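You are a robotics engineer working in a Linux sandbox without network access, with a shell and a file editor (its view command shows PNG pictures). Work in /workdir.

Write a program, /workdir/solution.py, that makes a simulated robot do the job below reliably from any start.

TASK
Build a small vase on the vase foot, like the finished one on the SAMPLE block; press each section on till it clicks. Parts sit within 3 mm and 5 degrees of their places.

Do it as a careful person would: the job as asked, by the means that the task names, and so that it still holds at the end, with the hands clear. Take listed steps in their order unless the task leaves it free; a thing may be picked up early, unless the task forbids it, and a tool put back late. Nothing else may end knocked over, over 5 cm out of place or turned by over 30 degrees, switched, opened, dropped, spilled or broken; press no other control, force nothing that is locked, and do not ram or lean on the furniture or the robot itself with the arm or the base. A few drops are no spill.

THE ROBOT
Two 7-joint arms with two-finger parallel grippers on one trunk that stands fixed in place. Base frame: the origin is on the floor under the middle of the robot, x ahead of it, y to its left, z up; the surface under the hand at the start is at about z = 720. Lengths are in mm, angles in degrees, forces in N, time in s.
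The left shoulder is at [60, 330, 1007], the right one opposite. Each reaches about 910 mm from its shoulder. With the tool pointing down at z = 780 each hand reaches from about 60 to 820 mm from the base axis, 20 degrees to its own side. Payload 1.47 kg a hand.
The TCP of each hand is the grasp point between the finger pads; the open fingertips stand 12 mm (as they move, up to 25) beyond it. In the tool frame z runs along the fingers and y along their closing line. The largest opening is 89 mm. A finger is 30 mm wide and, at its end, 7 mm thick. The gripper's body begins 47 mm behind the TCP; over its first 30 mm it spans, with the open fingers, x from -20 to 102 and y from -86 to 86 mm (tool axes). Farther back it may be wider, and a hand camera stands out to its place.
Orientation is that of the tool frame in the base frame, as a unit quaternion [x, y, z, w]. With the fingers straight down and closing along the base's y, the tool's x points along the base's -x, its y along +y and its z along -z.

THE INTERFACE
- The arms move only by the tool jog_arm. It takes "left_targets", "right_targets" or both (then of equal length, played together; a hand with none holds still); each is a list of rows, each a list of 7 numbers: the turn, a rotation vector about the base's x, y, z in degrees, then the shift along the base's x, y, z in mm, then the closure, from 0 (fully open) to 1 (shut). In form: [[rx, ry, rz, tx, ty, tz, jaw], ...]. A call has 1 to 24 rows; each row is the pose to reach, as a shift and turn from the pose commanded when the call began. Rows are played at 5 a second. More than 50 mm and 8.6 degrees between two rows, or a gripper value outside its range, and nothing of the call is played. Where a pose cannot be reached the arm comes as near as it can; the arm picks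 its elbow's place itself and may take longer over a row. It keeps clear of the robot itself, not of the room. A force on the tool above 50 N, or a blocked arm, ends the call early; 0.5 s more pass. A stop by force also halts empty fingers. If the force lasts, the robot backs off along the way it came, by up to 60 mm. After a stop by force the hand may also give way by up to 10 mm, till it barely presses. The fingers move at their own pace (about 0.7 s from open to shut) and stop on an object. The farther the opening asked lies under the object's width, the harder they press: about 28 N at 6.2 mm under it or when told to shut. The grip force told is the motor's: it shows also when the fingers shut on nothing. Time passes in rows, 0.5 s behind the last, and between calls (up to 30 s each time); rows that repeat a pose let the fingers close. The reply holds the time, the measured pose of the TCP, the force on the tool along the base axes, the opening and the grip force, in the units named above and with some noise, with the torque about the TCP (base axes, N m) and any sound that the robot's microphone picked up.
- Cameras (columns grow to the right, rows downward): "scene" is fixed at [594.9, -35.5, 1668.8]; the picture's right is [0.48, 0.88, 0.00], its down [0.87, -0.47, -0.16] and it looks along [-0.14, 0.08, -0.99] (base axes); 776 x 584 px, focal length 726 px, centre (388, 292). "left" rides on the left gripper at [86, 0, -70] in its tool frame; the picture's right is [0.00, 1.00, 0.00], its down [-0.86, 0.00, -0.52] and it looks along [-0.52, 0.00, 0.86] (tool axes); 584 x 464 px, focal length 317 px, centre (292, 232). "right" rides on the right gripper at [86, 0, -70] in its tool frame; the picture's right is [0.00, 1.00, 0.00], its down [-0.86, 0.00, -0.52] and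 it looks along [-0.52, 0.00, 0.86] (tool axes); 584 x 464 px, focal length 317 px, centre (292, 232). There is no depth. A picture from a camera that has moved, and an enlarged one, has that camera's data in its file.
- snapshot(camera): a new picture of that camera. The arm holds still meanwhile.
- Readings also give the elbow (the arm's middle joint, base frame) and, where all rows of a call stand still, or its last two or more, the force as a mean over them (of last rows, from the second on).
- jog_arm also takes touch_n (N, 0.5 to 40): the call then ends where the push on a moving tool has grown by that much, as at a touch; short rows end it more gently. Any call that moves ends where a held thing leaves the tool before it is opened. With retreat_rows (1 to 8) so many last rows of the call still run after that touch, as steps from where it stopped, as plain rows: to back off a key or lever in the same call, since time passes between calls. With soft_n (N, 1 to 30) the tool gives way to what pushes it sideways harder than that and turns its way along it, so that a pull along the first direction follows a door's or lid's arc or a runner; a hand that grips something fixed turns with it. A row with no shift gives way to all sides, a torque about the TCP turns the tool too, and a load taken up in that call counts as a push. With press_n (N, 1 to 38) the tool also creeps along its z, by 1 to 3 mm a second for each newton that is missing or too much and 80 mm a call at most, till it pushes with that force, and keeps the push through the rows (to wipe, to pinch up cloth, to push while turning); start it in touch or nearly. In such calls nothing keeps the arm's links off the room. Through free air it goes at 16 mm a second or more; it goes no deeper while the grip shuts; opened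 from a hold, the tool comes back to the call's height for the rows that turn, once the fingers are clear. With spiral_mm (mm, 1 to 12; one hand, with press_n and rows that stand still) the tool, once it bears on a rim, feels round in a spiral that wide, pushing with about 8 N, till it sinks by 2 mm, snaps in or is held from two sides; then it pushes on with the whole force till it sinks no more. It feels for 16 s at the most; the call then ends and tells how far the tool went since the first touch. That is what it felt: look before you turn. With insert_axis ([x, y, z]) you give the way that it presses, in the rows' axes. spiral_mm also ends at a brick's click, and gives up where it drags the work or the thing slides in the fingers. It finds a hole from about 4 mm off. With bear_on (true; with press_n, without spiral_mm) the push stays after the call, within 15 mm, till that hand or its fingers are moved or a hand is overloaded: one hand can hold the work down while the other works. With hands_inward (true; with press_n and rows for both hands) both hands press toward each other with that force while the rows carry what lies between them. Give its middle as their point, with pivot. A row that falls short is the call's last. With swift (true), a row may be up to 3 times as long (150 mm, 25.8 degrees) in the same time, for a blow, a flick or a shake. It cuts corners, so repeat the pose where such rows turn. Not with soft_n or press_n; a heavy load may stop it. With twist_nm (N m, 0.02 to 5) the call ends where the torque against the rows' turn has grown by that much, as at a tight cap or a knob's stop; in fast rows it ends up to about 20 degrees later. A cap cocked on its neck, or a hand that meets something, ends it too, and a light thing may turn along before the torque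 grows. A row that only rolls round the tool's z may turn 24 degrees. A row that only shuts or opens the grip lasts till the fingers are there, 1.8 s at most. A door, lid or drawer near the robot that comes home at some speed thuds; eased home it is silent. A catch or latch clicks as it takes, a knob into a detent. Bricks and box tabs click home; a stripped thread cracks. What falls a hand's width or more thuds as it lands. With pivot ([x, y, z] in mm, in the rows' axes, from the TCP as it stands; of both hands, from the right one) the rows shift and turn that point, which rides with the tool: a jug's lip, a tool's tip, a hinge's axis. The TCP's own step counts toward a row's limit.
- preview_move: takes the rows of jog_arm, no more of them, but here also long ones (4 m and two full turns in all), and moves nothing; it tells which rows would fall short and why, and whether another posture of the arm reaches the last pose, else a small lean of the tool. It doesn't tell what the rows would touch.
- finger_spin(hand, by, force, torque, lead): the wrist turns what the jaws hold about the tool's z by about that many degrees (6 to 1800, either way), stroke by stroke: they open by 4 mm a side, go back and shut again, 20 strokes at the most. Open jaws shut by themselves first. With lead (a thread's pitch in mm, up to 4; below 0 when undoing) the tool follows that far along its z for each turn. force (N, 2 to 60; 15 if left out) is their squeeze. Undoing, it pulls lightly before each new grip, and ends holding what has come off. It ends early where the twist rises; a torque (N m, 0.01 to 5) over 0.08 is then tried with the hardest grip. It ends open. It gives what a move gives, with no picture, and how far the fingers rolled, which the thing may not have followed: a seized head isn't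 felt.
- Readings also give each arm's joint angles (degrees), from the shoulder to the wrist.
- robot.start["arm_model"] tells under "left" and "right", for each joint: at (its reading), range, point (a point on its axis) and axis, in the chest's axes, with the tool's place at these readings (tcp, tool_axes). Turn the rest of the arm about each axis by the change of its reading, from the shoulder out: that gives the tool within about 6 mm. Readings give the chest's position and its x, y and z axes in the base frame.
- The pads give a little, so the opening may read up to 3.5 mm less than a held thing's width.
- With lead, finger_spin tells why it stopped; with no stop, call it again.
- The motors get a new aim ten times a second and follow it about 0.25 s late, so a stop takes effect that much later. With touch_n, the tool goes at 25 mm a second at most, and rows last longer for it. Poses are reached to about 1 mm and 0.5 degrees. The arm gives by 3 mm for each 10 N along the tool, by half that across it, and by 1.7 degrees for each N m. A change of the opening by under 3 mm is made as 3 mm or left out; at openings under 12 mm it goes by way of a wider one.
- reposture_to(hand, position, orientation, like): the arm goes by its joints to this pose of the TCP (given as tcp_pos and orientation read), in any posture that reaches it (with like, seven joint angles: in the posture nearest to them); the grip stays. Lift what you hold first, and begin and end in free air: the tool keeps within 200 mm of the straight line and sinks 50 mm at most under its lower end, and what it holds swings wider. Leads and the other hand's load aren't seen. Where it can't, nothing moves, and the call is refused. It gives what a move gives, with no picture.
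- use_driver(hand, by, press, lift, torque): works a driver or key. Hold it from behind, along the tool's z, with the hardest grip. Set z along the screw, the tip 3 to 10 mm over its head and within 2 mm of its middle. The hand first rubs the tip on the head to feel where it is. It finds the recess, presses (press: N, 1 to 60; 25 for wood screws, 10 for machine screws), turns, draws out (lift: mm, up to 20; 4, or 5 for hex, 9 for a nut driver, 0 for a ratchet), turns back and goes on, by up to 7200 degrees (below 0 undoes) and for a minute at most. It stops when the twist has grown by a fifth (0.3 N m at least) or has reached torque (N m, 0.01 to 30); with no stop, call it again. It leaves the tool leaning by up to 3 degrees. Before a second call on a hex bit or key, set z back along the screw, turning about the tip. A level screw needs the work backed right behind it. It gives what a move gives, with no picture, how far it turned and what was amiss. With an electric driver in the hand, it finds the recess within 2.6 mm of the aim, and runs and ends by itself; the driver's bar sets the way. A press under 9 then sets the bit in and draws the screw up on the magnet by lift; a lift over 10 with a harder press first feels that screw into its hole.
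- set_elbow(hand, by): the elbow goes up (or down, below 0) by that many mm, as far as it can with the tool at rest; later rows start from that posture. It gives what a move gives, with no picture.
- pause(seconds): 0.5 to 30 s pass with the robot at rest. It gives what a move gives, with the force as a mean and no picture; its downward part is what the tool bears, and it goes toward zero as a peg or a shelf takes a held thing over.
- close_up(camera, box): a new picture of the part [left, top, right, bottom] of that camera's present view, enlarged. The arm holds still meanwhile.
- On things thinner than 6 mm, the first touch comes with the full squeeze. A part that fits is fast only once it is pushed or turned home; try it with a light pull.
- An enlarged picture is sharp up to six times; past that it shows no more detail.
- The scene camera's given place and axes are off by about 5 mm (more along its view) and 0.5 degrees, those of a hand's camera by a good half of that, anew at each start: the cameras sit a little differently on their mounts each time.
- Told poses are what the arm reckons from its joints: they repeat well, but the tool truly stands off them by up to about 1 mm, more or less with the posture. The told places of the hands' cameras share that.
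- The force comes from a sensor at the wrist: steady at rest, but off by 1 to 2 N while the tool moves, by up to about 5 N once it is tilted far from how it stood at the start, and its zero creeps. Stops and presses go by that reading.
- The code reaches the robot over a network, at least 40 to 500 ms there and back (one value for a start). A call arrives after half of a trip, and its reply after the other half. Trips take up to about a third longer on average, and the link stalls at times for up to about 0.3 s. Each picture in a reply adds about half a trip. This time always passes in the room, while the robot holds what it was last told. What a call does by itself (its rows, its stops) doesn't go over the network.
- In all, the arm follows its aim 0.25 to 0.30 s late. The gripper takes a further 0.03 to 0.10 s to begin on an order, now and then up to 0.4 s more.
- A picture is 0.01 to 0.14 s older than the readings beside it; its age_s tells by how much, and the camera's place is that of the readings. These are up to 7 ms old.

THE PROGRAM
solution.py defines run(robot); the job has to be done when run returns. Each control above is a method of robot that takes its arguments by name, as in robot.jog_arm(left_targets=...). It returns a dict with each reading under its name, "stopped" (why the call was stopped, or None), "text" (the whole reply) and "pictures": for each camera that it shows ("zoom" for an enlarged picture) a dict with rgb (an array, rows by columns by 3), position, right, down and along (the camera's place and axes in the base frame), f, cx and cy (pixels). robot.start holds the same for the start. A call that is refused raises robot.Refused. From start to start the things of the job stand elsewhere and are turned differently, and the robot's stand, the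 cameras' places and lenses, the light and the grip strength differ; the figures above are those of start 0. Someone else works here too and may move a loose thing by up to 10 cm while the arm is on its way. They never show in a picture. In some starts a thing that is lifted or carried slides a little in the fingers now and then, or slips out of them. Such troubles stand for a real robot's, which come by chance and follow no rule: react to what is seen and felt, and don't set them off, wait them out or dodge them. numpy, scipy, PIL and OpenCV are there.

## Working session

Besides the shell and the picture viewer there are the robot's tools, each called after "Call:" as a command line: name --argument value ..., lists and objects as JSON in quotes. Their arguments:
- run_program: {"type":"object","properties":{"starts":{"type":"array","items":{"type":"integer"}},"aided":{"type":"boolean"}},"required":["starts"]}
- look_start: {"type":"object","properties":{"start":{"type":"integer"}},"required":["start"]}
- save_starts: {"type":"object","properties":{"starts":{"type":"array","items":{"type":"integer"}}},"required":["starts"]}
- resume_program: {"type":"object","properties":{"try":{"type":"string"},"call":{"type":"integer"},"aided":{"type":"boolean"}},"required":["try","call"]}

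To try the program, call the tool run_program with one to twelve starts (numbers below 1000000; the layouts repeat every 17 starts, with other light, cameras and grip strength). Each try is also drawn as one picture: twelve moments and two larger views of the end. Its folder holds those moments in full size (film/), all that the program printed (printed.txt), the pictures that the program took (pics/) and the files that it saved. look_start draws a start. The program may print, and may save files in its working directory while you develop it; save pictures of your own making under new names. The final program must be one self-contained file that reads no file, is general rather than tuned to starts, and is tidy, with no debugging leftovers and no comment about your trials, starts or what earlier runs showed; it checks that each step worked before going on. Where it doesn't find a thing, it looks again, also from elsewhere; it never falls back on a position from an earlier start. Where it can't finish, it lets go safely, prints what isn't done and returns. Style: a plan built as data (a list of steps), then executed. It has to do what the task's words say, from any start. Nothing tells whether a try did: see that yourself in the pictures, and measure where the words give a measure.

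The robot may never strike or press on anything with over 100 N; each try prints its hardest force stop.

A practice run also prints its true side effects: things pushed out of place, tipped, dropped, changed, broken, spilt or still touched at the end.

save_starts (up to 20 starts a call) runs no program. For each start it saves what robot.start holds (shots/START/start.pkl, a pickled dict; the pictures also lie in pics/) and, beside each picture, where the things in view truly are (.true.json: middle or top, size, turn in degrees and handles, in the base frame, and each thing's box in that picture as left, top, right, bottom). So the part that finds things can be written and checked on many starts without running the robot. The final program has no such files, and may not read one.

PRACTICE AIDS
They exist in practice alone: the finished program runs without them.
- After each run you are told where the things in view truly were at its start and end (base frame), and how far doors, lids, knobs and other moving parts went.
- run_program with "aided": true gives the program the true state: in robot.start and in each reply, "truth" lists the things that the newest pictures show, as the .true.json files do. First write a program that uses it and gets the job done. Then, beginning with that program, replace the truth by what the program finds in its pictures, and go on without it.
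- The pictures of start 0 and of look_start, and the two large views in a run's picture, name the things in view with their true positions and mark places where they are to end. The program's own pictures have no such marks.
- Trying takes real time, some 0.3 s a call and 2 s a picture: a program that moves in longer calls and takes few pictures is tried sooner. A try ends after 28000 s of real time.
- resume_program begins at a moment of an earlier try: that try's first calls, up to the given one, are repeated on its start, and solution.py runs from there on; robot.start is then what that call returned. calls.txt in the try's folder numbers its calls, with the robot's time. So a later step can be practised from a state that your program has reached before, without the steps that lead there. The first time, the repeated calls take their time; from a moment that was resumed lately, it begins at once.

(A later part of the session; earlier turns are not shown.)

```bash
cd /workdir; wc -l src/*.py dev/*.py; cat src/10_head.py src/20_shapes.py
```

```text
    54 src/10_head.py
   200 src/20_shapes.py
   207 src/25_motion.py
   251 src/30_vision.py
   228 src/35_survey.py
   145 src/50_arm.py
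   192 src/60_grips.py
   459 src/70_skills.py
    64 dev/base.py
    16 dev/col.py
    21 dev/e1.py
    13 dev/e2.py
    18 dev/e3.py
    35 dev/e4.py
    26 dev/e5.py
    50 dev/e6.py
    19 dev/e7.py
    55 dev/geo.py
    31 dev/geo2.py
    20 dev/geo3.py
    50 dev/geo4.py
    17 dev/kin.py
    22 dev/lay.py
    18 dev/lib.py
    34 dev/log.py
   295 dev/m.py
    22 dev/show3.py
    20 dev/t1.py
     8 dev/t2.py
    54 dev/t3.py
    12 dev/t4.py
    11 dev/t5.py
     6 dev/t6.py
     7 dev/t7.py
    20 dev/x1.py
     6 dev/x2.py
    33 dev/x3.py
    21 dev/x4.py
    13 dev/x5.py
  2773 total
"""Builds the small brass vase on its foot, section by section.

Lengths are in mm, angles in degrees, forces in N.  A hand pose is the array
(x, y, z, yaw, tilt): the camera side of the hand faces the azimuth `yaw`, the
fingers lean that way by `tilt`, and their closing line stays level.
"""
from copy import copy
from dataclasses import dataclass, field
from functools import cache, cached_property

import cv2
import numpy as np
from scipy import ndimage
from scipy.optimize import least_squares
from scipy.sparse.csgraph import dijkstra
from scipy.spatial import ConvexHull
from scipy.spatial.transform import Rotation

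TABLE_Z = 720.0
UP = np.array([0.0, 0.0, 1.0])


class Trouble(Exception):
    """A step did not work out; the message says what was seen or felt."""


def unit(v):
    return v / np.maximum(np.linalg.norm(v, axis=-1, keepdims=True), 1e-9)


def wrap(angle):
    return (angle + 180.0) % 360.0 - 180.0


def heading(yaw):
    """Level unit vector(s) at an azimuth."""
    a = np.radians(yaw)
    return np.stack([np.cos(a), np.sin(a), np.zeros_like(a)], -1)


def azimuth(v):
    return np.degrees(np.arctan2(v[..., 1], v[..., 0]))


def angle_between(a, b):
    return np.degrees(np.arccos(np.clip(np.sum(a * b, -1), -1.0, 1.0)))


def frame_about(axis):
    """A right-handed frame with that axis as its third column."""
    first = unit(np.cross(axis, UP if abs(axis[2]) < 0.9 else [0.0, 1.0, 0.0]))
    return np.stack([first, np.cross(axis, first), axis], 1)


# ---------------------------------------------------------------------------
# The parts, as solids of revolution
# ---------------------------------------------------------------------------

SPIGOT_LENGTH, JOINT_GAP = 8.0, 0.15
FLUTED, SMOOTH, FAINT, PLAIN, SHARP = -1.0, 0.0, 0.4, 1.0, 2.0


class Shape:
    """A turned part.

    `outer` runs up its outside and `inner` down its inside, as rows of (radius, height, look), where
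    the look tells how clearly that circle shows in a picture.
    """

    def __init__(self, name, outer, inner):
        self.name = name
        rows = np.array([*outer, *inner], float)
        self.outline, self.looks = rows[:, :2], rows[:, 2]
        self.outer = self.outline[:len(outer)]
        self.outer_rows, self.inner_rows = rows[:len(outer)], rows[len(outer):]
        self.radius, self.height = self.outer.max(0)
        self.seat, self.spigot = self.height - SPIGOT_LENGTH, self.outer[-2, 0]
        sides = np.roll(self.outline, -1, 0) - self.outline
        self.normals = unit(np.stack([sides[:, 1], -sides[:, 0]], 1))
        solid = np.zeros((int(self.height * 10) + 21, int(self.radius * 10) + 21), np.uint8)
        cv2.fillPoly(solid, [np.round(self.outline * 10 + [0, 10]).astype(np.int32)], 1)
        self.solid = cv2.erode(solid, np.ones((5, 5), np.uint8)).astype(bool)

    @cached_property
    def rests(self):
        """The ways it can rest on a table, upright first: (elevation of its axis, height of its middle)."""
        rows, columns = np.nonzero(self.solid)
        weight_at = np.array([0.0, np.average(rows / 10 - 1, weights=columns)])
        outside = np.concatenate([self.outer, self.outer * [-1, 1]])
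        hull = outside[ConvexHull(outside).vertices]
        rests = []
        for low, high in zip(hull, np.roll(hull, -1, 0)):
            side = unit(high - low)
            normal = np.array([side[1], -side[0]])
            if normal[0] > -0.01 and (low - weight_at) @ side < 0.5 and (high - weight_at) @ side > -0.5:
                rests.append((np.degrees(np.arcsin(-normal[1])), (low - [0, self.height / 2]) @ normal))
        return sorted(rests, reverse=True)

    def hides(self, points, eye):
        """Which points the part hides from the eye; all are in the part's frame."""
        toward, extent = unit(eye - points), np.hypot(self.radius, self.height / 2)
        first = np.maximum(np.sum((UP * self.height / 2 - points) * toward, 1, keepdims=True) - extent, 0.6)
        steps = np.linspace(0, 2 * extent, min(int(3 * extent), 200), dtype=np.float32)[:, None]
        rays = (points + toward * first)[:, None].astype(np.float32) + toward[:, None].astype(np.float32) * steps
        rows = np.clip(rays[..., 2] * 10 + 10.5, 0, self.solid.shape[0] - 1).astype(int)
        columns = np.clip(np.hypot(rays[..., 0], rays[..., 1]) * 10 + 0.5, 0, self.solid.shape[1] - 1).astype(int)
        return self.solid[rows, columns].any(1)

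    def edges(self, eye, spacing):
        """The creases and contours seen from the eye, in the part's frame: (points, tangents, weights)."""
        reach, bearing = np.hypot(eye[0], eye[1]), np.arctan2(eye[1], eye[0])
        rows = []
        for k, (r, z) in enumerate(self.outline):
            if r > 0 and self.looks[k] != FLUTED:
                turn = np.linspace(0, 2 * np.pi, int(2 * np.pi * r / spacing) + 1)[:-1]
                below, above = (n[0] * (reach * np.cos(turn - bearing) - r) + n[1] * (eye[2] - z) > 0
                                for n in (self.normals[k - 1], self.normals[k]))
                contour = (below != above) & (k < len(self.outer))
                weight = np.maximum(self.looks[k] * (below | above), PLAIN * contour)
                rows.append(np.broadcast_arrays(turn, r, z, 0.0, 1.0, 0.0, weight))
        for k, (low, high) in enumerate(zip(self.outer, self.outer[1:])):
            n = self.normals[k]
            excess = low[0] * n[0] - n[1] * (eye[2] - low[1])
            if abs(excess) < abs(n[0] * reach) and self.looks[k + 1] != FLUTED:
                count = max(round(np.linalg.norm(high - low) / spacing), 1)
                share = (np.arange(count) + 0.5) / count
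                r, z = (low + (high - low) * share[:, None]).T
                for turn in bearing + np.arccos(excess / (n[0] * reach)) * np.array([-1, 1]):
                    rows.append(np.broadcast_arrays(turn, r, z, -n[1], 0.0, n[0], PLAIN))
        turn, r, z, outward, around, upward, weights = np.concatenate(rows, 1)
        c, s = np.cos(turn), np.sin(turn)
        points = np.stack([r * c, r * s, z], 1)
        tangents = np.stack([outward * c - around * s, outward * s + around * c, upward], 1)
        seen = weights > 0
        seen[seen] = ~self.hides(points[seen], eye)
        return points[seen], tangents[seen], weights[seen]


def section(name, body, spigot, inside):
    """A part whose body ends in a flat seat and a chamfered spigot of that radius."""
    seat = body[-1][1]
    top = seat + SPIGOT_LENGTH
    return Shape(name, body + [(spigot, seat, FAINT), (spigot, top - 1.25, FAINT), (spigot - 0.8, top, PLAIN)],
                 [(inside[0][0], top, SHARP)] + inside)


FOOT = section("vase foot",
               [(28.4, 0, PLAIN), (28.8, 5.2, FAINT), (27.1, 7.1, FAINT), (24.3, 10.4, SMOOTH), (18.6, 25.8, PLAIN)],
               15.85, [(13.74, 24.2, FAINT), (0, 24.2, SMOOTH), (0, 0, SMOOTH)])
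CUP = section("lower belly cup",
              [(18.55, 0, PLAIN), (18.9, 5.9, SMOOTH), (22.2, 11, SMOOTH), (27.75, 23.05, PLAIN)],
              25.0, [(22.95, 16.8, PLAIN), (16.1, 8.6, PLAIN), (16.1, 0, PLAIN)])
BELLY = section("belly ring",
                [(27.75, 0, PLAIN), (29.35, 8.3, SMOOTH), (29.4, 15.7, SMOOTH), (28.85, 23.7, PLAIN)],
                23.65, [(21.6, 14, SMOOTH), (25.35, 8.7, SMOOTH), (25.35, 0, PLAIN)])
SHOULDER = section("shoulder ring",
                   [(28.75, 0, PLAIN), (25.4, 10.4, SMOOTH), (20.55, 23.85, PLAIN)],
                   14.97, [(12.92, 22, PLAIN), (24.2, 8.7, FAINT), (24.2, 0, PLAIN)])
CONE = section("neck cone",
               [(20.5, 0, PLAIN), (15.5, 16, SMOOTH), (11.87, 32.6, PLAIN)],
               7.57, [(5.5, 18.5, SMOOTH), (15.3, 8.7, FAINT), (15.3, 0, PLAIN)])
COLLAR = section("neck collar",
                 [(11.93, 0, PLAIN), (10.1, 13.2, SMOOTH), (11.5, 14.1, SMOOTH), (11.65, 15.9, SMOOTH),
                  (11.13, 16.8, SMOOTH), (9.83, 17.55, PLAIN)],
                 7.24, [(5.1, 11.3, SMOOTH), (7.85, 8.7, FAINT), (7.85, 0, PLAIN)])
BEAD = section("neck bead",
               [(9.75, 0, PLAIN), (10.3, 1.4, SMOOTH), (11.75, 4.7, SMOOTH), (12.6, 8.7, SMOOTH),
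                (11.7, 13.7, SMOOTH), (10.3, 16.5, SMOOTH), (9.55, 17.75, PLAIN)],
               6.8, [(4.75, 12, SMOOTH), (7.55, 8.7, FAINT), (7.55, 0, PLAIN)])
THROAT = section("throat tube",
                 [(9.1, 0, PLAIN), (10.35, 1.1, SMOOTH), (10.6, 2.05, SMOOTH), (10.2, 2.7, SMOOTH),
                  (8.8, 3.4, FAINT), (9.27, 13, SMOOTH), (10.8, 22.65, PLAIN)],
                 8.15, [(6.25, 9.5, SMOOTH), (7.1, 8.7, SMOOTH), (7.1, 0, PLAIN)])
MOUTH = Shape("fluted mouth",
              [(10.76, 0, PLAIN), (12.25, 8, SMOOTH), (14.8, 16, SMOOTH), (19, 22, FLUTED), (25, 27, FLUTED)],
              [(19, 23, FLUTED), (14.2, 16.5, FLUTED), (11.86, 11.45, SHARP), (8.45, 8.8, SHARP), (8.7, 0, PLAIN)])
SECTIONS = [FOOT, CUP, BELLY, SHOULDER, CONE, COLLAR, BEAD, THROAT, MOUTH]
LEVELS = np.cumsum([0.0] + [shape.seat + JOINT_GAP for shape in SECTIONS[:-1]])


@cache
def vase(count):
    """The shape of the first sections, pressed together."""
    top = count - 1
    outer = [SECTIONS[k].outer_rows[:None if k == top else -3] + [0, LEVELS[k], 0] for k in range(count)]
    inner = [SECTIONS[k].inner_rows[:-1 if k else None] * [1, 1, k == top] + [0, LEVELS[k], 0] for k in range(count)]
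    return Shape("vase", np.concatenate(outer), np.concatenate(inner[::-1]))


@dataclass
class Part:
    """A shape somewhere: `base` is the middle of its underside and `axis` points to its top."""
    shape: Shape
    base: np.ndarray
    axis: np.ndarray = field(default_factory=UP.copy)

    @property
    def frame(self):
        return frame_about(self.axis)

    @property
    def middle(self):
        return self.at(self.shape.height / 2)

    @property
    def top(self):
        return self.at(self.shape.height)

    @property
    def lean(self):
        return angle_between(self.axis, UP)

    def at(self, height):
        return self.base + self.axis * height

    def moved(self, shift, turn=(0.0, 0.0, 0.0)):
        """The part shifted, and turned about its middle by a rotation vector."""
        axis = Rotation.from_rotvec(turn, degrees=True).apply(self.axis)
        return Part(self.shape, self.middle + shift - axis * self.shape.height / 2, axis)

    def skin(self):
        """Points all over the outside."""
        r, z = self.shape.outer.T[..., None, None]
        return (self.base + (r * heading(np.arange(0.0, 360, 15)) + z * UP) @ self.frame.T).reshape(-1, 3)

    def seen_from(self, position, axes):
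        """The part in the frame of a tool; `carried_to` is the way back."""
        return Part(self.shape, (self.base - position) @ axes, self.axis @ axes)

    def carried_to(self, position, axes):
        return Part(self.shape, position + axes @ self.base, axes @ self.axis)

    def column(self, margin=0.0):
        """The upright cylinder around it: (x, y, radius, top)."""
        skin = self.skin()
        return [*self.middle[:2], np.linalg.norm((skin - self.middle)[:, :2], axis=1).max() + margin, skin[:, 2].max()]

    def hides(self, points, eye):
        return self.shape.hides((points - self.base) @ self.frame, (eye - self.base) @ self.frame)


def head_of(part):
    """The uppermost section of a part, which may be a stack of them."""
    count = next((k for k in range(1, len(SECTIONS) + 1) if part.shape is vase(k)), 0)
    return Part(SECTIONS[count - 1], part.at(LEVELS[count - 1]), part.axis) if count else part


def resting(shape, place, rest, direction=0.0):
    """A part on the table with its middle over `place` and, unless upright, its top toward that azimuth."""
    elevation, height = rest
    axis = heading(direction) * np.cos(np.radians(elevation)) + UP * np.sin(np.radians(elevation))
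    return Part(shape, np.array([*place[:2], TABLE_Z + height]) - axis * shape.height / 2, axis)
```

```bash
cd /workdir; cat src/25_motion.py src/30_vision.py
```

```text
# ---------------------------------------------------------------------------
# Reach, clearance and routes
# ---------------------------------------------------------------------------

SIDES = {"left": 1.0, "right": -1.0}
MAX_OPENING = 88.9
PAD_HALF_WIDTH = 16.0
UPPER_ARM, FOREARM, FOREARM_CRANK = 297.7, 351.2, np.radians(12.75)
WRIST_OFFSET, TOOL_LENGTH = 76.0, 246.8
CLUTTER_TOP, TRAVEL_HEIGHT = TABLE_Z + 32.0, 52.0
MAP_CORNER, MAP_CELL, MAP_CELLS = np.array([-200.0, -900.0]), 3.0, (500, 600)


def shoulder_of(side):
    return np.array([60.0, 330.0 * SIDES[side], 1007.0])


def parking_pose(side):
    return np.array([120.0, 640.0 * SIDES[side], 1100.0, 79.0 * SIDES[side], 0.0])


def tool_axes(poses):
    """The tool's x, y and z as the columns of one matrix per pose."""
    out = heading(poses[..., 3])
    tilt = np.radians(poses[..., 4])[..., None]
    x = out * np.cos(tilt) + UP * np.sin(tilt)
    z = out * np.sin(tilt) - UP * np.cos(tilt)
    return np.stack([x, np.cross(z, x), z], -1)


def shifted(poses, by):
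    out = np.array(poses, float)
    out[..., :3] += by
    return out


def finger_tip(opening):
    """How far the fingertips stand beyond the TCP; the linkage swings them out as they close."""
    return np.sqrt(55.0 ** 2 - (opening / 2 - 9.0) ** 2) - 29.74


def posture(side, poses):
    """The elbow-up posture at each pose: (strain, points along the links).

    The strain is 0 for an easy pose and passes 1 where a joint nears a limit, the wrist would flip or the
    hand would meet the robot.
    """
    shoulder, axes = shoulder_of(side), tool_axes(poses)
    x, z = axes[..., 0], axes[..., 2]
    back = poses[:, :3] - TOOL_LENGTH * z
    outward = heading(azimuth(poses[:, :3] - shoulder))
    offset = unit(np.cross(z, np.cross(UP, outward)))
    for _ in range(6):
        wrist = back - WRIST_OFFSET * offset
        span = np.linalg.norm(wrist - shoulder, axis=1, keepdims=True)
        line = (wrist - shoulder) / span
        normal = unit(np.cross(UP, line))
        along = np.clip((UPPER_ARM ** 2 - FOREARM ** 2 + span ** 2) / (2 * span), -UPPER_ARM, UPPER_ARM)
        elbow = shoulder + line * along + np.cross(line, normal) * np.sqrt(UPPER_ARM ** 2 - along ** 2)
        bone = unit(wrist - elbow)
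        forearm = bone * np.cos(FOREARM_CRANK) + np.cross(normal, bone) * np.sin(FOREARM_CRANK)
        offset = unit(forearm - z * np.sum(forearm * z, 1, keepdims=True))
    bend = angle_between(forearm, z)
    twist = angle_between(unit(np.cross(forearm, z)), normal)
    turn = poses[:, 3] - azimuth(outward)
    roll = np.degrees(np.arctan2(np.sum(np.cross(x, offset) * z, 1), np.sum(x * offset, 1)))
    roll = turn + wrap(roll - turn)
    beside = np.linalg.norm((wrist - shoulder)[:, :2], axis=1)
    from_other = np.linalg.norm((np.stack([back, poses[:, :3]]) - shoulder * [1, -1, 1])[..., :2], axis=2).min(0)
    strain = np.max([(span[:, 0] - 590) / 50, (260 - beside) / 90, (35 - bend) / 23, (bend - 120) / 30,
                     (twist - 55) / 85, (np.abs(roll) - 80) / 125, (290 - from_other) / 80, (110 - back[:, 0]) / 70,
                     np.zeros(len(poses))], 0)
    steps = np.linspace(0, 1, 8)[None, :, None]
    links = np.concatenate([back[:, None] + (wrist - back)[:, None] * steps[:, 3::3],
                            wrist[:, None] + (elbow - wrist)[:, None] * steps], 1)
    return strain, links


def hand_spheres(opening):
    """Rows of (x, y, z, radius) in the tool frame that enclose the hand, with room to spare."""
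    tip, half = finger_tip(opening), opening / 2
    knuckle = np.interp(opening, [0, 27, 58, 89], [52, 65, 77, 86])
    knuckle_z = np.interp(opening, [0, 27, 58, 89], [-39, -44, -53, -66])
    rows = []
    for s in (-1, 1):
        rows += [(x, s * (half + 3.5), tip - z, 4.5) for x in (-12.5, -6, 0, 6, 12.5) for z in (4, 12, 22, 33)]
        rows += [(x, s * (half + 9), tip - z, 6) for x in (-5, 5) for z in (14, 24, 34)]
        rows += [(0, s * (half + 10), tip - 44, 17), (0, s * (knuckle - 8), knuckle_z, 17),
                 (0, s * (half + knuckle) / 2, (tip - 44 + knuckle_z) / 2, 17)]
    rows += [(x, y, -60, 20) for x in (-8, 18) for y in (-38, -13, 13, 38)]
    rows += [(x, y, z, 32) for x in (-7, 11) for y in (-26, 0, 26) for z in (-90, -125)]
    rows += [(-43, y, z, 22) for y in (-7, 7) for z in (-92, -108)]
    rows += [(93, 0, -81, 26), (70, 0, -98, 14), (52, 0, -110, 14)]
    rows += [(0, 0, z, 56) for z in (-165, -205, -250)]
    return np.array(rows, float)


def map_cells(points):
    cells = np.clip(np.round((points[..., :2] - MAP_CORNER) / MAP_CELL), 0, np.array(MAP_CELLS) - 1).astype(int)
    return cells[..., 0], cells[..., 1]


@dataclass
class Obstacles:
    """Upright columns as rows of (x, y, radius, top), a map of the distance to low clutter, and the
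    poses at which a grip has failed."""
    columns: np.ndarray
    clutter: np.ndarray
    snags: list

    def check(self, side, poses, spheres):
        """Per pose of a hand made of these spheres: (strain, least gap to anything, height over the table).

        The clutter is known less surely than the columns, so it narrows a gap but never shuts it.
        """
        strain, links = posture(side, poses)
        centres = poses[:, None, :3] + np.einsum("nij,kj->nki", tool_axes(poses), spheres[:, :3])
        centres = np.concatenate([centres, links], 1)
        radii = np.concatenate([spheres[:, 3], np.full(links.shape[1], 70.0)])

        def gap_to(aside, top):
            above = centres[..., 2] - top
            apart = np.where((aside > 0) & (above > 0), np.hypot(aside, above), np.maximum(aside, above))
            return (apart - radii).min(1)

        gap = 3 * np.logaddexp(0, np.clip(gap_to(self.clutter[map_cells(centres)], CLUTTER_TOP), -20, 60) / 3)
        for x, y, radius, top in self.columns:
            gap = np.minimum(gap, gap_to(np.hypot(centres[..., 0] - x, centres[..., 1] - y) - radius, top))
        return strain, gap, (centres[..., 2] - radii).min(1) - TABLE_Z

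    def cost(self, side, poses, spheres):
        """How awkward each pose is; infinite where it is out of reach or runs into something."""
        strain, gap, height = self.check(side, poses, spheres)
        cost = 3 * strain ** 2 + strain + (np.clip(25 - gap, 0, 25) / 12) ** 2 - 1.5 * np.log(np.clip(gap / 3, 1e-3, 1))
        return np.where((strain < 1) & (gap > 0) & (height > -2), cost, np.inf)


def between(start, goal, step, turn):
    """Poses from after `start` to `goal`, no more than `step` and `turn` apart."""
    change = goal - start
    count = max(np.linalg.norm(change[:3]) / step, np.linalg.norm(change[3:]) / turn, 1)
    return start + change * np.linspace(0, 1, int(np.ceil(count)) + 1)[1:, None]


def way_points(side, start, goal, count, rng):
    """Poses scattered about the arc around the shoulder from start to goal, and above and behind both ends."""
    shoulder, ends = shoulder_of(side), np.array([start, goal])
    bearings = azimuth(ends[:, :3] - shoulder)
    polar = np.column_stack([np.linalg.norm((ends[:, :3] - shoulder)[:, :2], axis=1), bearings, ends[:, 2],
                             ends[:, 3] - bearings, ends[:, 4]])
    share = np.clip(rng.uniform(-0.25, 1.25, (count, 1)), 0, 1)
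    share = np.where(rng.random((count, 1)) < 0.3, rng.random((count, 5)), share)
    wild = rng.random((count, 1)) ** 2
    points = polar[0] + share * (polar[1] - polar[0])
    points += wild * rng.normal([-70, 0, 0, 0, 0], [110, 12, 0, 50, 20], (count, 5))
    low = rng.random(count) < 0.6
    points[:, 2] = np.minimum(np.where(low, points[:, 2], ends[:, 2].min()) + rng.exponential(np.where(low, 25, 120)), 1100)
    points[:, 0] = np.minimum(points[:, 0], polar[:, 0].max() + 40)
    places = shoulder[:2] + points[:, :1] * heading(points[:, 1])[:, :2]
    near_ends = [shifted(end, way * length) for end in ends for way in (UP, -tool_axes(end)[:, 2])
                 for length in (15, 30, 60, 100, 160, 230)]
    return np.vstack([near_ends, np.column_stack([places, points[:, 2], points[:, 3] + points[:, 1], points[:, 4]])])


def find_route(side, start, goal, spheres, obstacles, laden, rng):
    """The cheapest chain of straight moves from start to goal that is in reach and clear, or None.

    A laden hand stays low where it can.
    """
    ends = np.array([start, goal])
    end_strain, end_gap, end_height = obstacles.check(side, ends, spheres)

    def clear(poses):
        strain, gap, height = obstacles.check(side, poses, spheres)
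        from_ends = np.linalg.norm(poses[:, None] - ends, axis=2)
        return ((strain <= max(1.0, end_strain.max() + 0.05))
                & (gap >= np.minimum(15.0, (end_gap - 1.5 + 0.1 * from_ends).min(1)))
                & (height >= np.minimum(TRAVEL_HEIGHT - 4, (end_height - 2.5 + 0.25 * from_ends).min(1))))

    low_way = np.linspace(start, goal, 9)[1:-1]
    low_way[:, 2] = ends[:, 2].min()
    if not (laden and abs(goal[2] - start[2]) > 50) and clear(between(start, goal, 8, 4)).all():
        return goal[None]
    for count in (200, 600):
        nodes = np.vstack([low_way, way_points(side, start, goal, 2 * count, rng)])
        nodes = np.concatenate([ends, nodes[clear(nodes)][:count]])
        cost = np.linalg.norm(nodes[:, None] - nodes, axis=2)
        cost = 25 + cost * (1 + laden * np.maximum(nodes[:, None, 2] + nodes[:, 2] - 2 * ends[:, 2].min(), 0) / 200)
        cost += np.maximum(cost - 350, 0)
        checked = set()
        for _ in range(600):
            distance, previous = dijkstra(cost, indices=0, return_predecessors=True)
            if not np.isfinite(distance[1]):
                break
            chain = [1]
            while chain[-1] != 0:
                chain.append(previous[chain[-1]])
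            legs = [leg for leg in zip(chain[1:], chain) if leg not in checked]
            if not legs:
                return nodes[chain[-2::-1]]
            for a, b in legs:
                checked.add((a, b))
                if not clear(between(nodes[a], nodes[b], 12, 5)).all():
                    cost[a, b] = cost[b, a] = np.inf
    return None


# ---------------------------------------------------------------------------
# Finding parts in pictures by their edges
# ---------------------------------------------------------------------------

class View:
    """A picture, the camera's place (`eye`) and axes, and a point at the distance that matters."""

    def __init__(self, picture, eye, axes, focus):
        self.rgb = np.asarray(picture["rgb"], np.float32)
        self.f, self.centre = picture["f"], np.array([picture["cx"], picture["cy"]]) - 0.5
        self.size = np.array(self.rgb.shape[1::-1])
        self.eye, self.axes = eye, axes
        self.scale = self.f / ((focus - eye) @ axes[:, 2])
        self.screens = []
        self.fields = {}

    def remounted(self, mount):
        """The view with its camera shifted and turned by `mount`, in the camera's own axes."""
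        view = copy(self)
        view.eye = self.eye + self.axes @ mount[:3]
        view.axes = self.axes @ Rotation.from_rotvec(mount[3:], degrees=True).as_matrix()
        return view

    def project(self, points):
        seen = (points - self.eye) @ self.axes
        return self.centre + self.f * seen[..., :2] / seen[..., 2:]

    def cast(self, pixels, through, normal=UP):
        """Where the rays of pixels meet a plane."""
        rays = (pixels - self.centre) / self.f @ self.axes[:, :2].T + self.axes[:, 2]
        return self.eye + rays * ((through - self.eye) @ normal / (rays @ normal))[..., None]

    def levelled(self, part, height):
        """The part, moved along the line of sight until its middle is at that height."""
        return part.moved(self.cast(self.project(part.middle), height * UP) - part.middle)

    def shrunk(self, shrink):
        return cv2.resize(self.rgb, None, fx=shrink, fy=shrink, interpolation=cv2.INTER_AREA)

    def edge_field(self, shrink):
        """Per pixel of the shrunk picture: how clear an edge is there, as a vector at twice its normal's angle."""
        if shrink not in self.fields:
            red, green, blue = cv2.split(np.log(self.shrunk(shrink) + 0.5 * self.rgb.mean()))
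            image = cv2.GaussianBlur(cv2.merge([(red + green + blue) / 3, red + green - 2 * blue]), (0, 0), 1.1)
            gx, gy = cv2.Sobel(image, -1, 1, 0) / 8, cv2.Sobel(image, -1, 0, 1) / 8
            doubled = np.stack([(gx * gx - gy * gy).sum(2), 2 * (gx * gy).sum(2)], 2)
            doubled /= cv2.dilate((gx * gx + gy * gy).sum(2), np.ones((5, 5), np.uint8))[..., None] + 0.02 ** 2
            self.fields[shrink] = doubled - 0.7 * cv2.GaussianBlur(doubled, (0, 0), 4.0)
        return self.fields[shrink]

    @cached_property
    def tints(self):
        """How much redder and how much yellower than the table around it each pixel is."""
        red, green, blue = cv2.split(np.log(cv2.GaussianBlur(self.rgb, (0, 0), 1.0) + 12))
        tints = []
        for tint in (red - green, green - blue):
            coarse = cv2.resize(tint, None, fx=0.2 / self.scale, fy=0.2 / self.scale, interpolation=cv2.INTER_AREA)
            table = ndimage.median_filter(coarse, footprint=np.tile([[1, 0], [0, 0]], (20, 20)), mode="reflect")
            tints.append(tint - cv2.resize(table, tuple(self.size.tolist())))
        return tints

    @cached_property
    def brass(self):
        red, yellow = self.tints
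        return (yellow > 0.16) & (red < 0.45 * yellow + 0.01)

    @cached_property
    def wood(self):
        red, yellow = self.tints
        return (red > 0.13) & (red > 0.6 * yellow)

    @cached_property
    def brass_field(self):
        """1 on brass, 0 off it, and in between on glare next to it."""
        glare = (self.rgb[..., :2].min(2) > 235) & (ndimage.maximum_filter(self.brass, round(16 * self.scale)) > 0)
        return np.maximum(self.brass, 0.7 * glare).astype(np.float32)

    def edges_of(self, part, spacing=0.8):
        """The part's edges that show in this view: (points, normals in the picture, weights)."""
        frame = part.frame
        points, tangents, weights = part.shape.edges((self.eye - part.base) @ frame, spacing)
        points, tangents = part.base + points @ frame.T, tangents @ frame.T
        along = self.project(points + 0.01 * tangents) - self.project(points)
        weights = weights * np.minimum(np.linalg.norm(along, axis=1) / (0.01 * self.scale), 1)
        seen = (np.abs(self.project(points) - self.size / 2) < self.size / 2 - 3).all(1)
        for screen in self.screens:
            seen[seen] = ~screen.hides(points[seen], self.eye)
        return points[seen], (unit(along) @ [[0, -1], [1, 0]])[seen], weights[seen]

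    def edge_strength(self, pixels, normals, shrink):
        at = (pixels[..., ::-1] + 0.5) * shrink - 0.5
        field_, doubled = self.edge_field(shrink), doubled_angle(normals)
        return sum(ndimage.map_coordinates(field_[..., k], np.moveaxis(at, -1, 0), order=1) * doubled[..., k]
                   for k in range(2))

    def shrink_to(self, pixels_per_mm):
        return min(1.0, pixels_per_mm / self.scale)


def doubled_angle(normals):
    x, y = normals[..., 0], normals[..., 1]
    return np.stack([x * x - y * y, 2 * x * y], -1)


def covered(view, part, to_canvas=np.asarray, size=None):
    """The mask of a part's outline in a view, or on a canvas of that size."""
    rings = np.round(to_canvas(view.project(part.skin()))).astype(np.int32).reshape(len(part.shape.outer), -1, 2)
    mask = np.zeros((view.size if size is None else size)[::-1], np.uint8)
    for pair in zip(rings, rings[1:]):
        cv2.fillConvexPoly(mask, cv2.convexHull(np.concatenate(pair)), 1)
    return mask


def silhouette(view, part, to_canvas, size, rim):
    """Weights that sum brass on a part's outside against brass in a band of width `rim` around it."""
    inside = covered(view, part, to_canvas, size)
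    distance = cv2.distanceTransform(1 - inside, cv2.DIST_L2, 3)
    around = (distance > 1) & (distance <= rim)
    if part.shape.outer_rows[-1, 2] != FLUTED:
        cv2.fillConvexPoly(inside, np.round(to_canvas(view.project(part.skin()[-24:]))).astype(np.int32), 0)
    return inside / max(inside.sum(), 1) - around / max(around.sum(), 1)


def match(view, part, reach, alone=True, normal=UP):
    """Slides a part over the picture, in a plane and by up to `reach`: (score, the part where it fits best).

    Edges count, and for a part that is `alone` also its patch of brass.
    """
    shrink = view.shrink_to(2.5)
    points, normals, weights = view.edges_of(part, 1.0)
    if weights.sum() < 10:
        return 0.0, part
    rim, room = (int(length * view.scale * shrink) + 1 for length in (3.0, reach))
    outline = (view.project(part.skin()) + 0.5) * shrink - 0.5
    corner = np.floor(outline.min(0)) - rim
    size = (np.ceil(outline.max(0)) + rim + 1 - corner).astype(int)

    def to_canvas(pixels):
        return (pixels + 0.5) * shrink - 0.5 - corner

    def scores(image, pattern):
        window = cv2.warpAffine(image, np.hstack([np.eye(2), (room - corner)[:, None]]),
                                tuple((size + 2 * room).tolist()), flags=cv2.INTER_NEAREST)
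        return cv2.matchTemplate(window, pattern.astype(np.float32), cv2.TM_CCORR)

    pattern = np.zeros((*size[::-1], 2))
    cells = np.round(to_canvas(view.project(points))).astype(int)
    np.add.at(pattern, (cells[:, 1], cells[:, 0]), doubled_angle(normals) * weights[:, None] / weights.sum())
    score = scores(view.edge_field(shrink), pattern)
    if alone:
        brass = cv2.resize(view.brass_field, None, fx=shrink, fy=shrink, interpolation=cv2.INTER_AREA)
        score += 0.4 * scores(brass, silhouette(view, part, to_canvas, size, rim))
    _, score, _, best = cv2.minMaxLoc(score)
    place = view.cast(view.project(part.middle) + (np.array(best) - room) / shrink, part.middle, normal)
    return score, part.moved(place - part.middle)


def snap_edges(view, part, reach):
    """Pairs a part's edge points with the picture's edges nearby: (points, normals, pixels, weights in 1/mm)."""
    points, normals, weights = view.edges_of(part)
    pixels, shrink = view.project(points), view.shrink_to(min(3.0 / reach, 7.0))
    offsets = np.linspace(-1, 1, 21) * max(reach * view.scale, 1.5)
    strength = view.edge_strength(pixels[:, None] + normals[:, None] * offsets[:, None], normals[:, None], shrink)
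    best = (strength * (1 - 0.3 * np.linspace(-1, 1, 21) ** 2)).argmax(1)
    peak = strength[np.arange(len(best)), best]
    around = np.maximum(strength - 0.7 * peak[:, None], 0) * (np.abs(np.arange(21) - best[:, None]) < 5)
    offset = around @ offsets / (around.sum(1) + 1e-9)
    weights = np.sqrt(weights * np.clip(peak - 0.1, 0, 1) * (best > 0) * (best < 20)) / view.scale
    return points, normals, pixels + normals * offset[:, None], weights


def clarity(view, part):
    """How well the picture bears out a part's edges, from 0 to about 0.7."""
    points, normals, weights = view.edges_of(part)
    pixels = view.project(points)[:, None] + normals[:, None] * np.array([-0.6, 0, 0.6])[:, None]
    strength = view.edge_strength(pixels, normals[:, None], view.shrink_to(5.0)).max(1)
    return strength @ weights / (weights.sum() + 5)


def refine(views, parts, slack, reaches=(1.0, 0.6, 0.4), frame=np.eye(3)):
    """Fits one part to the edges in all views, given where it roughly shows in each.

    `slack` tells how far the first of these may be off: three shifts and three turns, along the columns of `frame`.
    """
    start, change = parts[0], np.zeros(6)

    def placed(change):
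        return start.moved(frame @ (change * slack)[:3], frame @ (change * slack)[3:])

    def misses(change):
        fitted, rows = placed(change), [0.3 * change]
        for view, part, (points, normals, pixels, weights) in zip(views, parts, pairs):
            points = points - part.middle
            points = fitted.middle + points + np.cross(np.cross(part.axis, fitted.axis), points)
            rows.append(np.sum((view.project(points) - pixels) * normals, 1) * weights)
        return np.concatenate(rows)

    for reach in reaches:
        pairs = [snap_edges(view, part, reach) for view, part in zip(views, parts)]
        change = least_squares(misses, change, loss="soft_l1", f_scale=0.1, max_nfev=10).x
        parts = [placed(change)] * len(views)
    return parts[0]


def fit_mount(views, parts, height):
    """From views of one upright part at that height, each fitted alone: (the camera's error on its mount, the part)."""
    pairs = [snap_edges(view, part, 0.4) for view, part in zip(views, parts)]
    start = np.array([0, 0, 0, 0, 0, 0, *np.median([part.base for part in parts], 0)[:2], height])

    def misses(guess):
        return np.concatenate([
            np.sum((view.remounted(guess[:6]).project(points - part.base + guess[6:]) - pixels) * normals, 1)
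            * weights * np.sqrt(100 / len(weights))
            for view, part, (points, normals, pixels, weights) in zip(views, parts, pairs)]
            + [(guess - start) / [3, 3, 3, 0.35, 0.35, 0.35, 20, 20, 0.4]])

    best = least_squares(misses, start).x
    return best[:6], Part(parts[0].shape, best[6:])


class Camera:
    """A camera that stands fixed."""

    def __init__(self, robot, name):
        self.robot, self.name = robot, name
        self.lens = robot.start["pictures"][name]

    def view_of(self, picture, focus):
        return View(picture, np.array(picture["position"], float), camera_axes(picture), focus)

    def foreseen(self, focus):
        """What the whole picture covers now, without taking one."""
        return self.view_of(self.lens, focus)

    def overview(self):
        picture = self.robot.snapshot(camera=self.name)["pictures"][self.name]
        return self.view_of(picture, self.foreseen(UP).cast(np.array([picture["cx"], picture["cy"]]), TABLE_Z * UP))

    def close_up(self, focus, span):
        """An enlarged picture, about `span` mm high around a point."""
        whole = self.foreseen(focus)
        half = whole.size * np.clip(span * whole.scale / whole.size[1], 1 / 6, 1) / 2
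        middle = np.clip(whole.project(focus), half, whole.size - half)
        box = np.round([*(middle - half), *(middle + half)]).astype(int).tolist()
        return self.view_of(self.robot.close_up(camera=self.name, box=box)["pictures"]["zoom"], focus)


def camera_axes(picture):
    return np.array([picture["right"], picture["down"], picture["along"]], float).T
```

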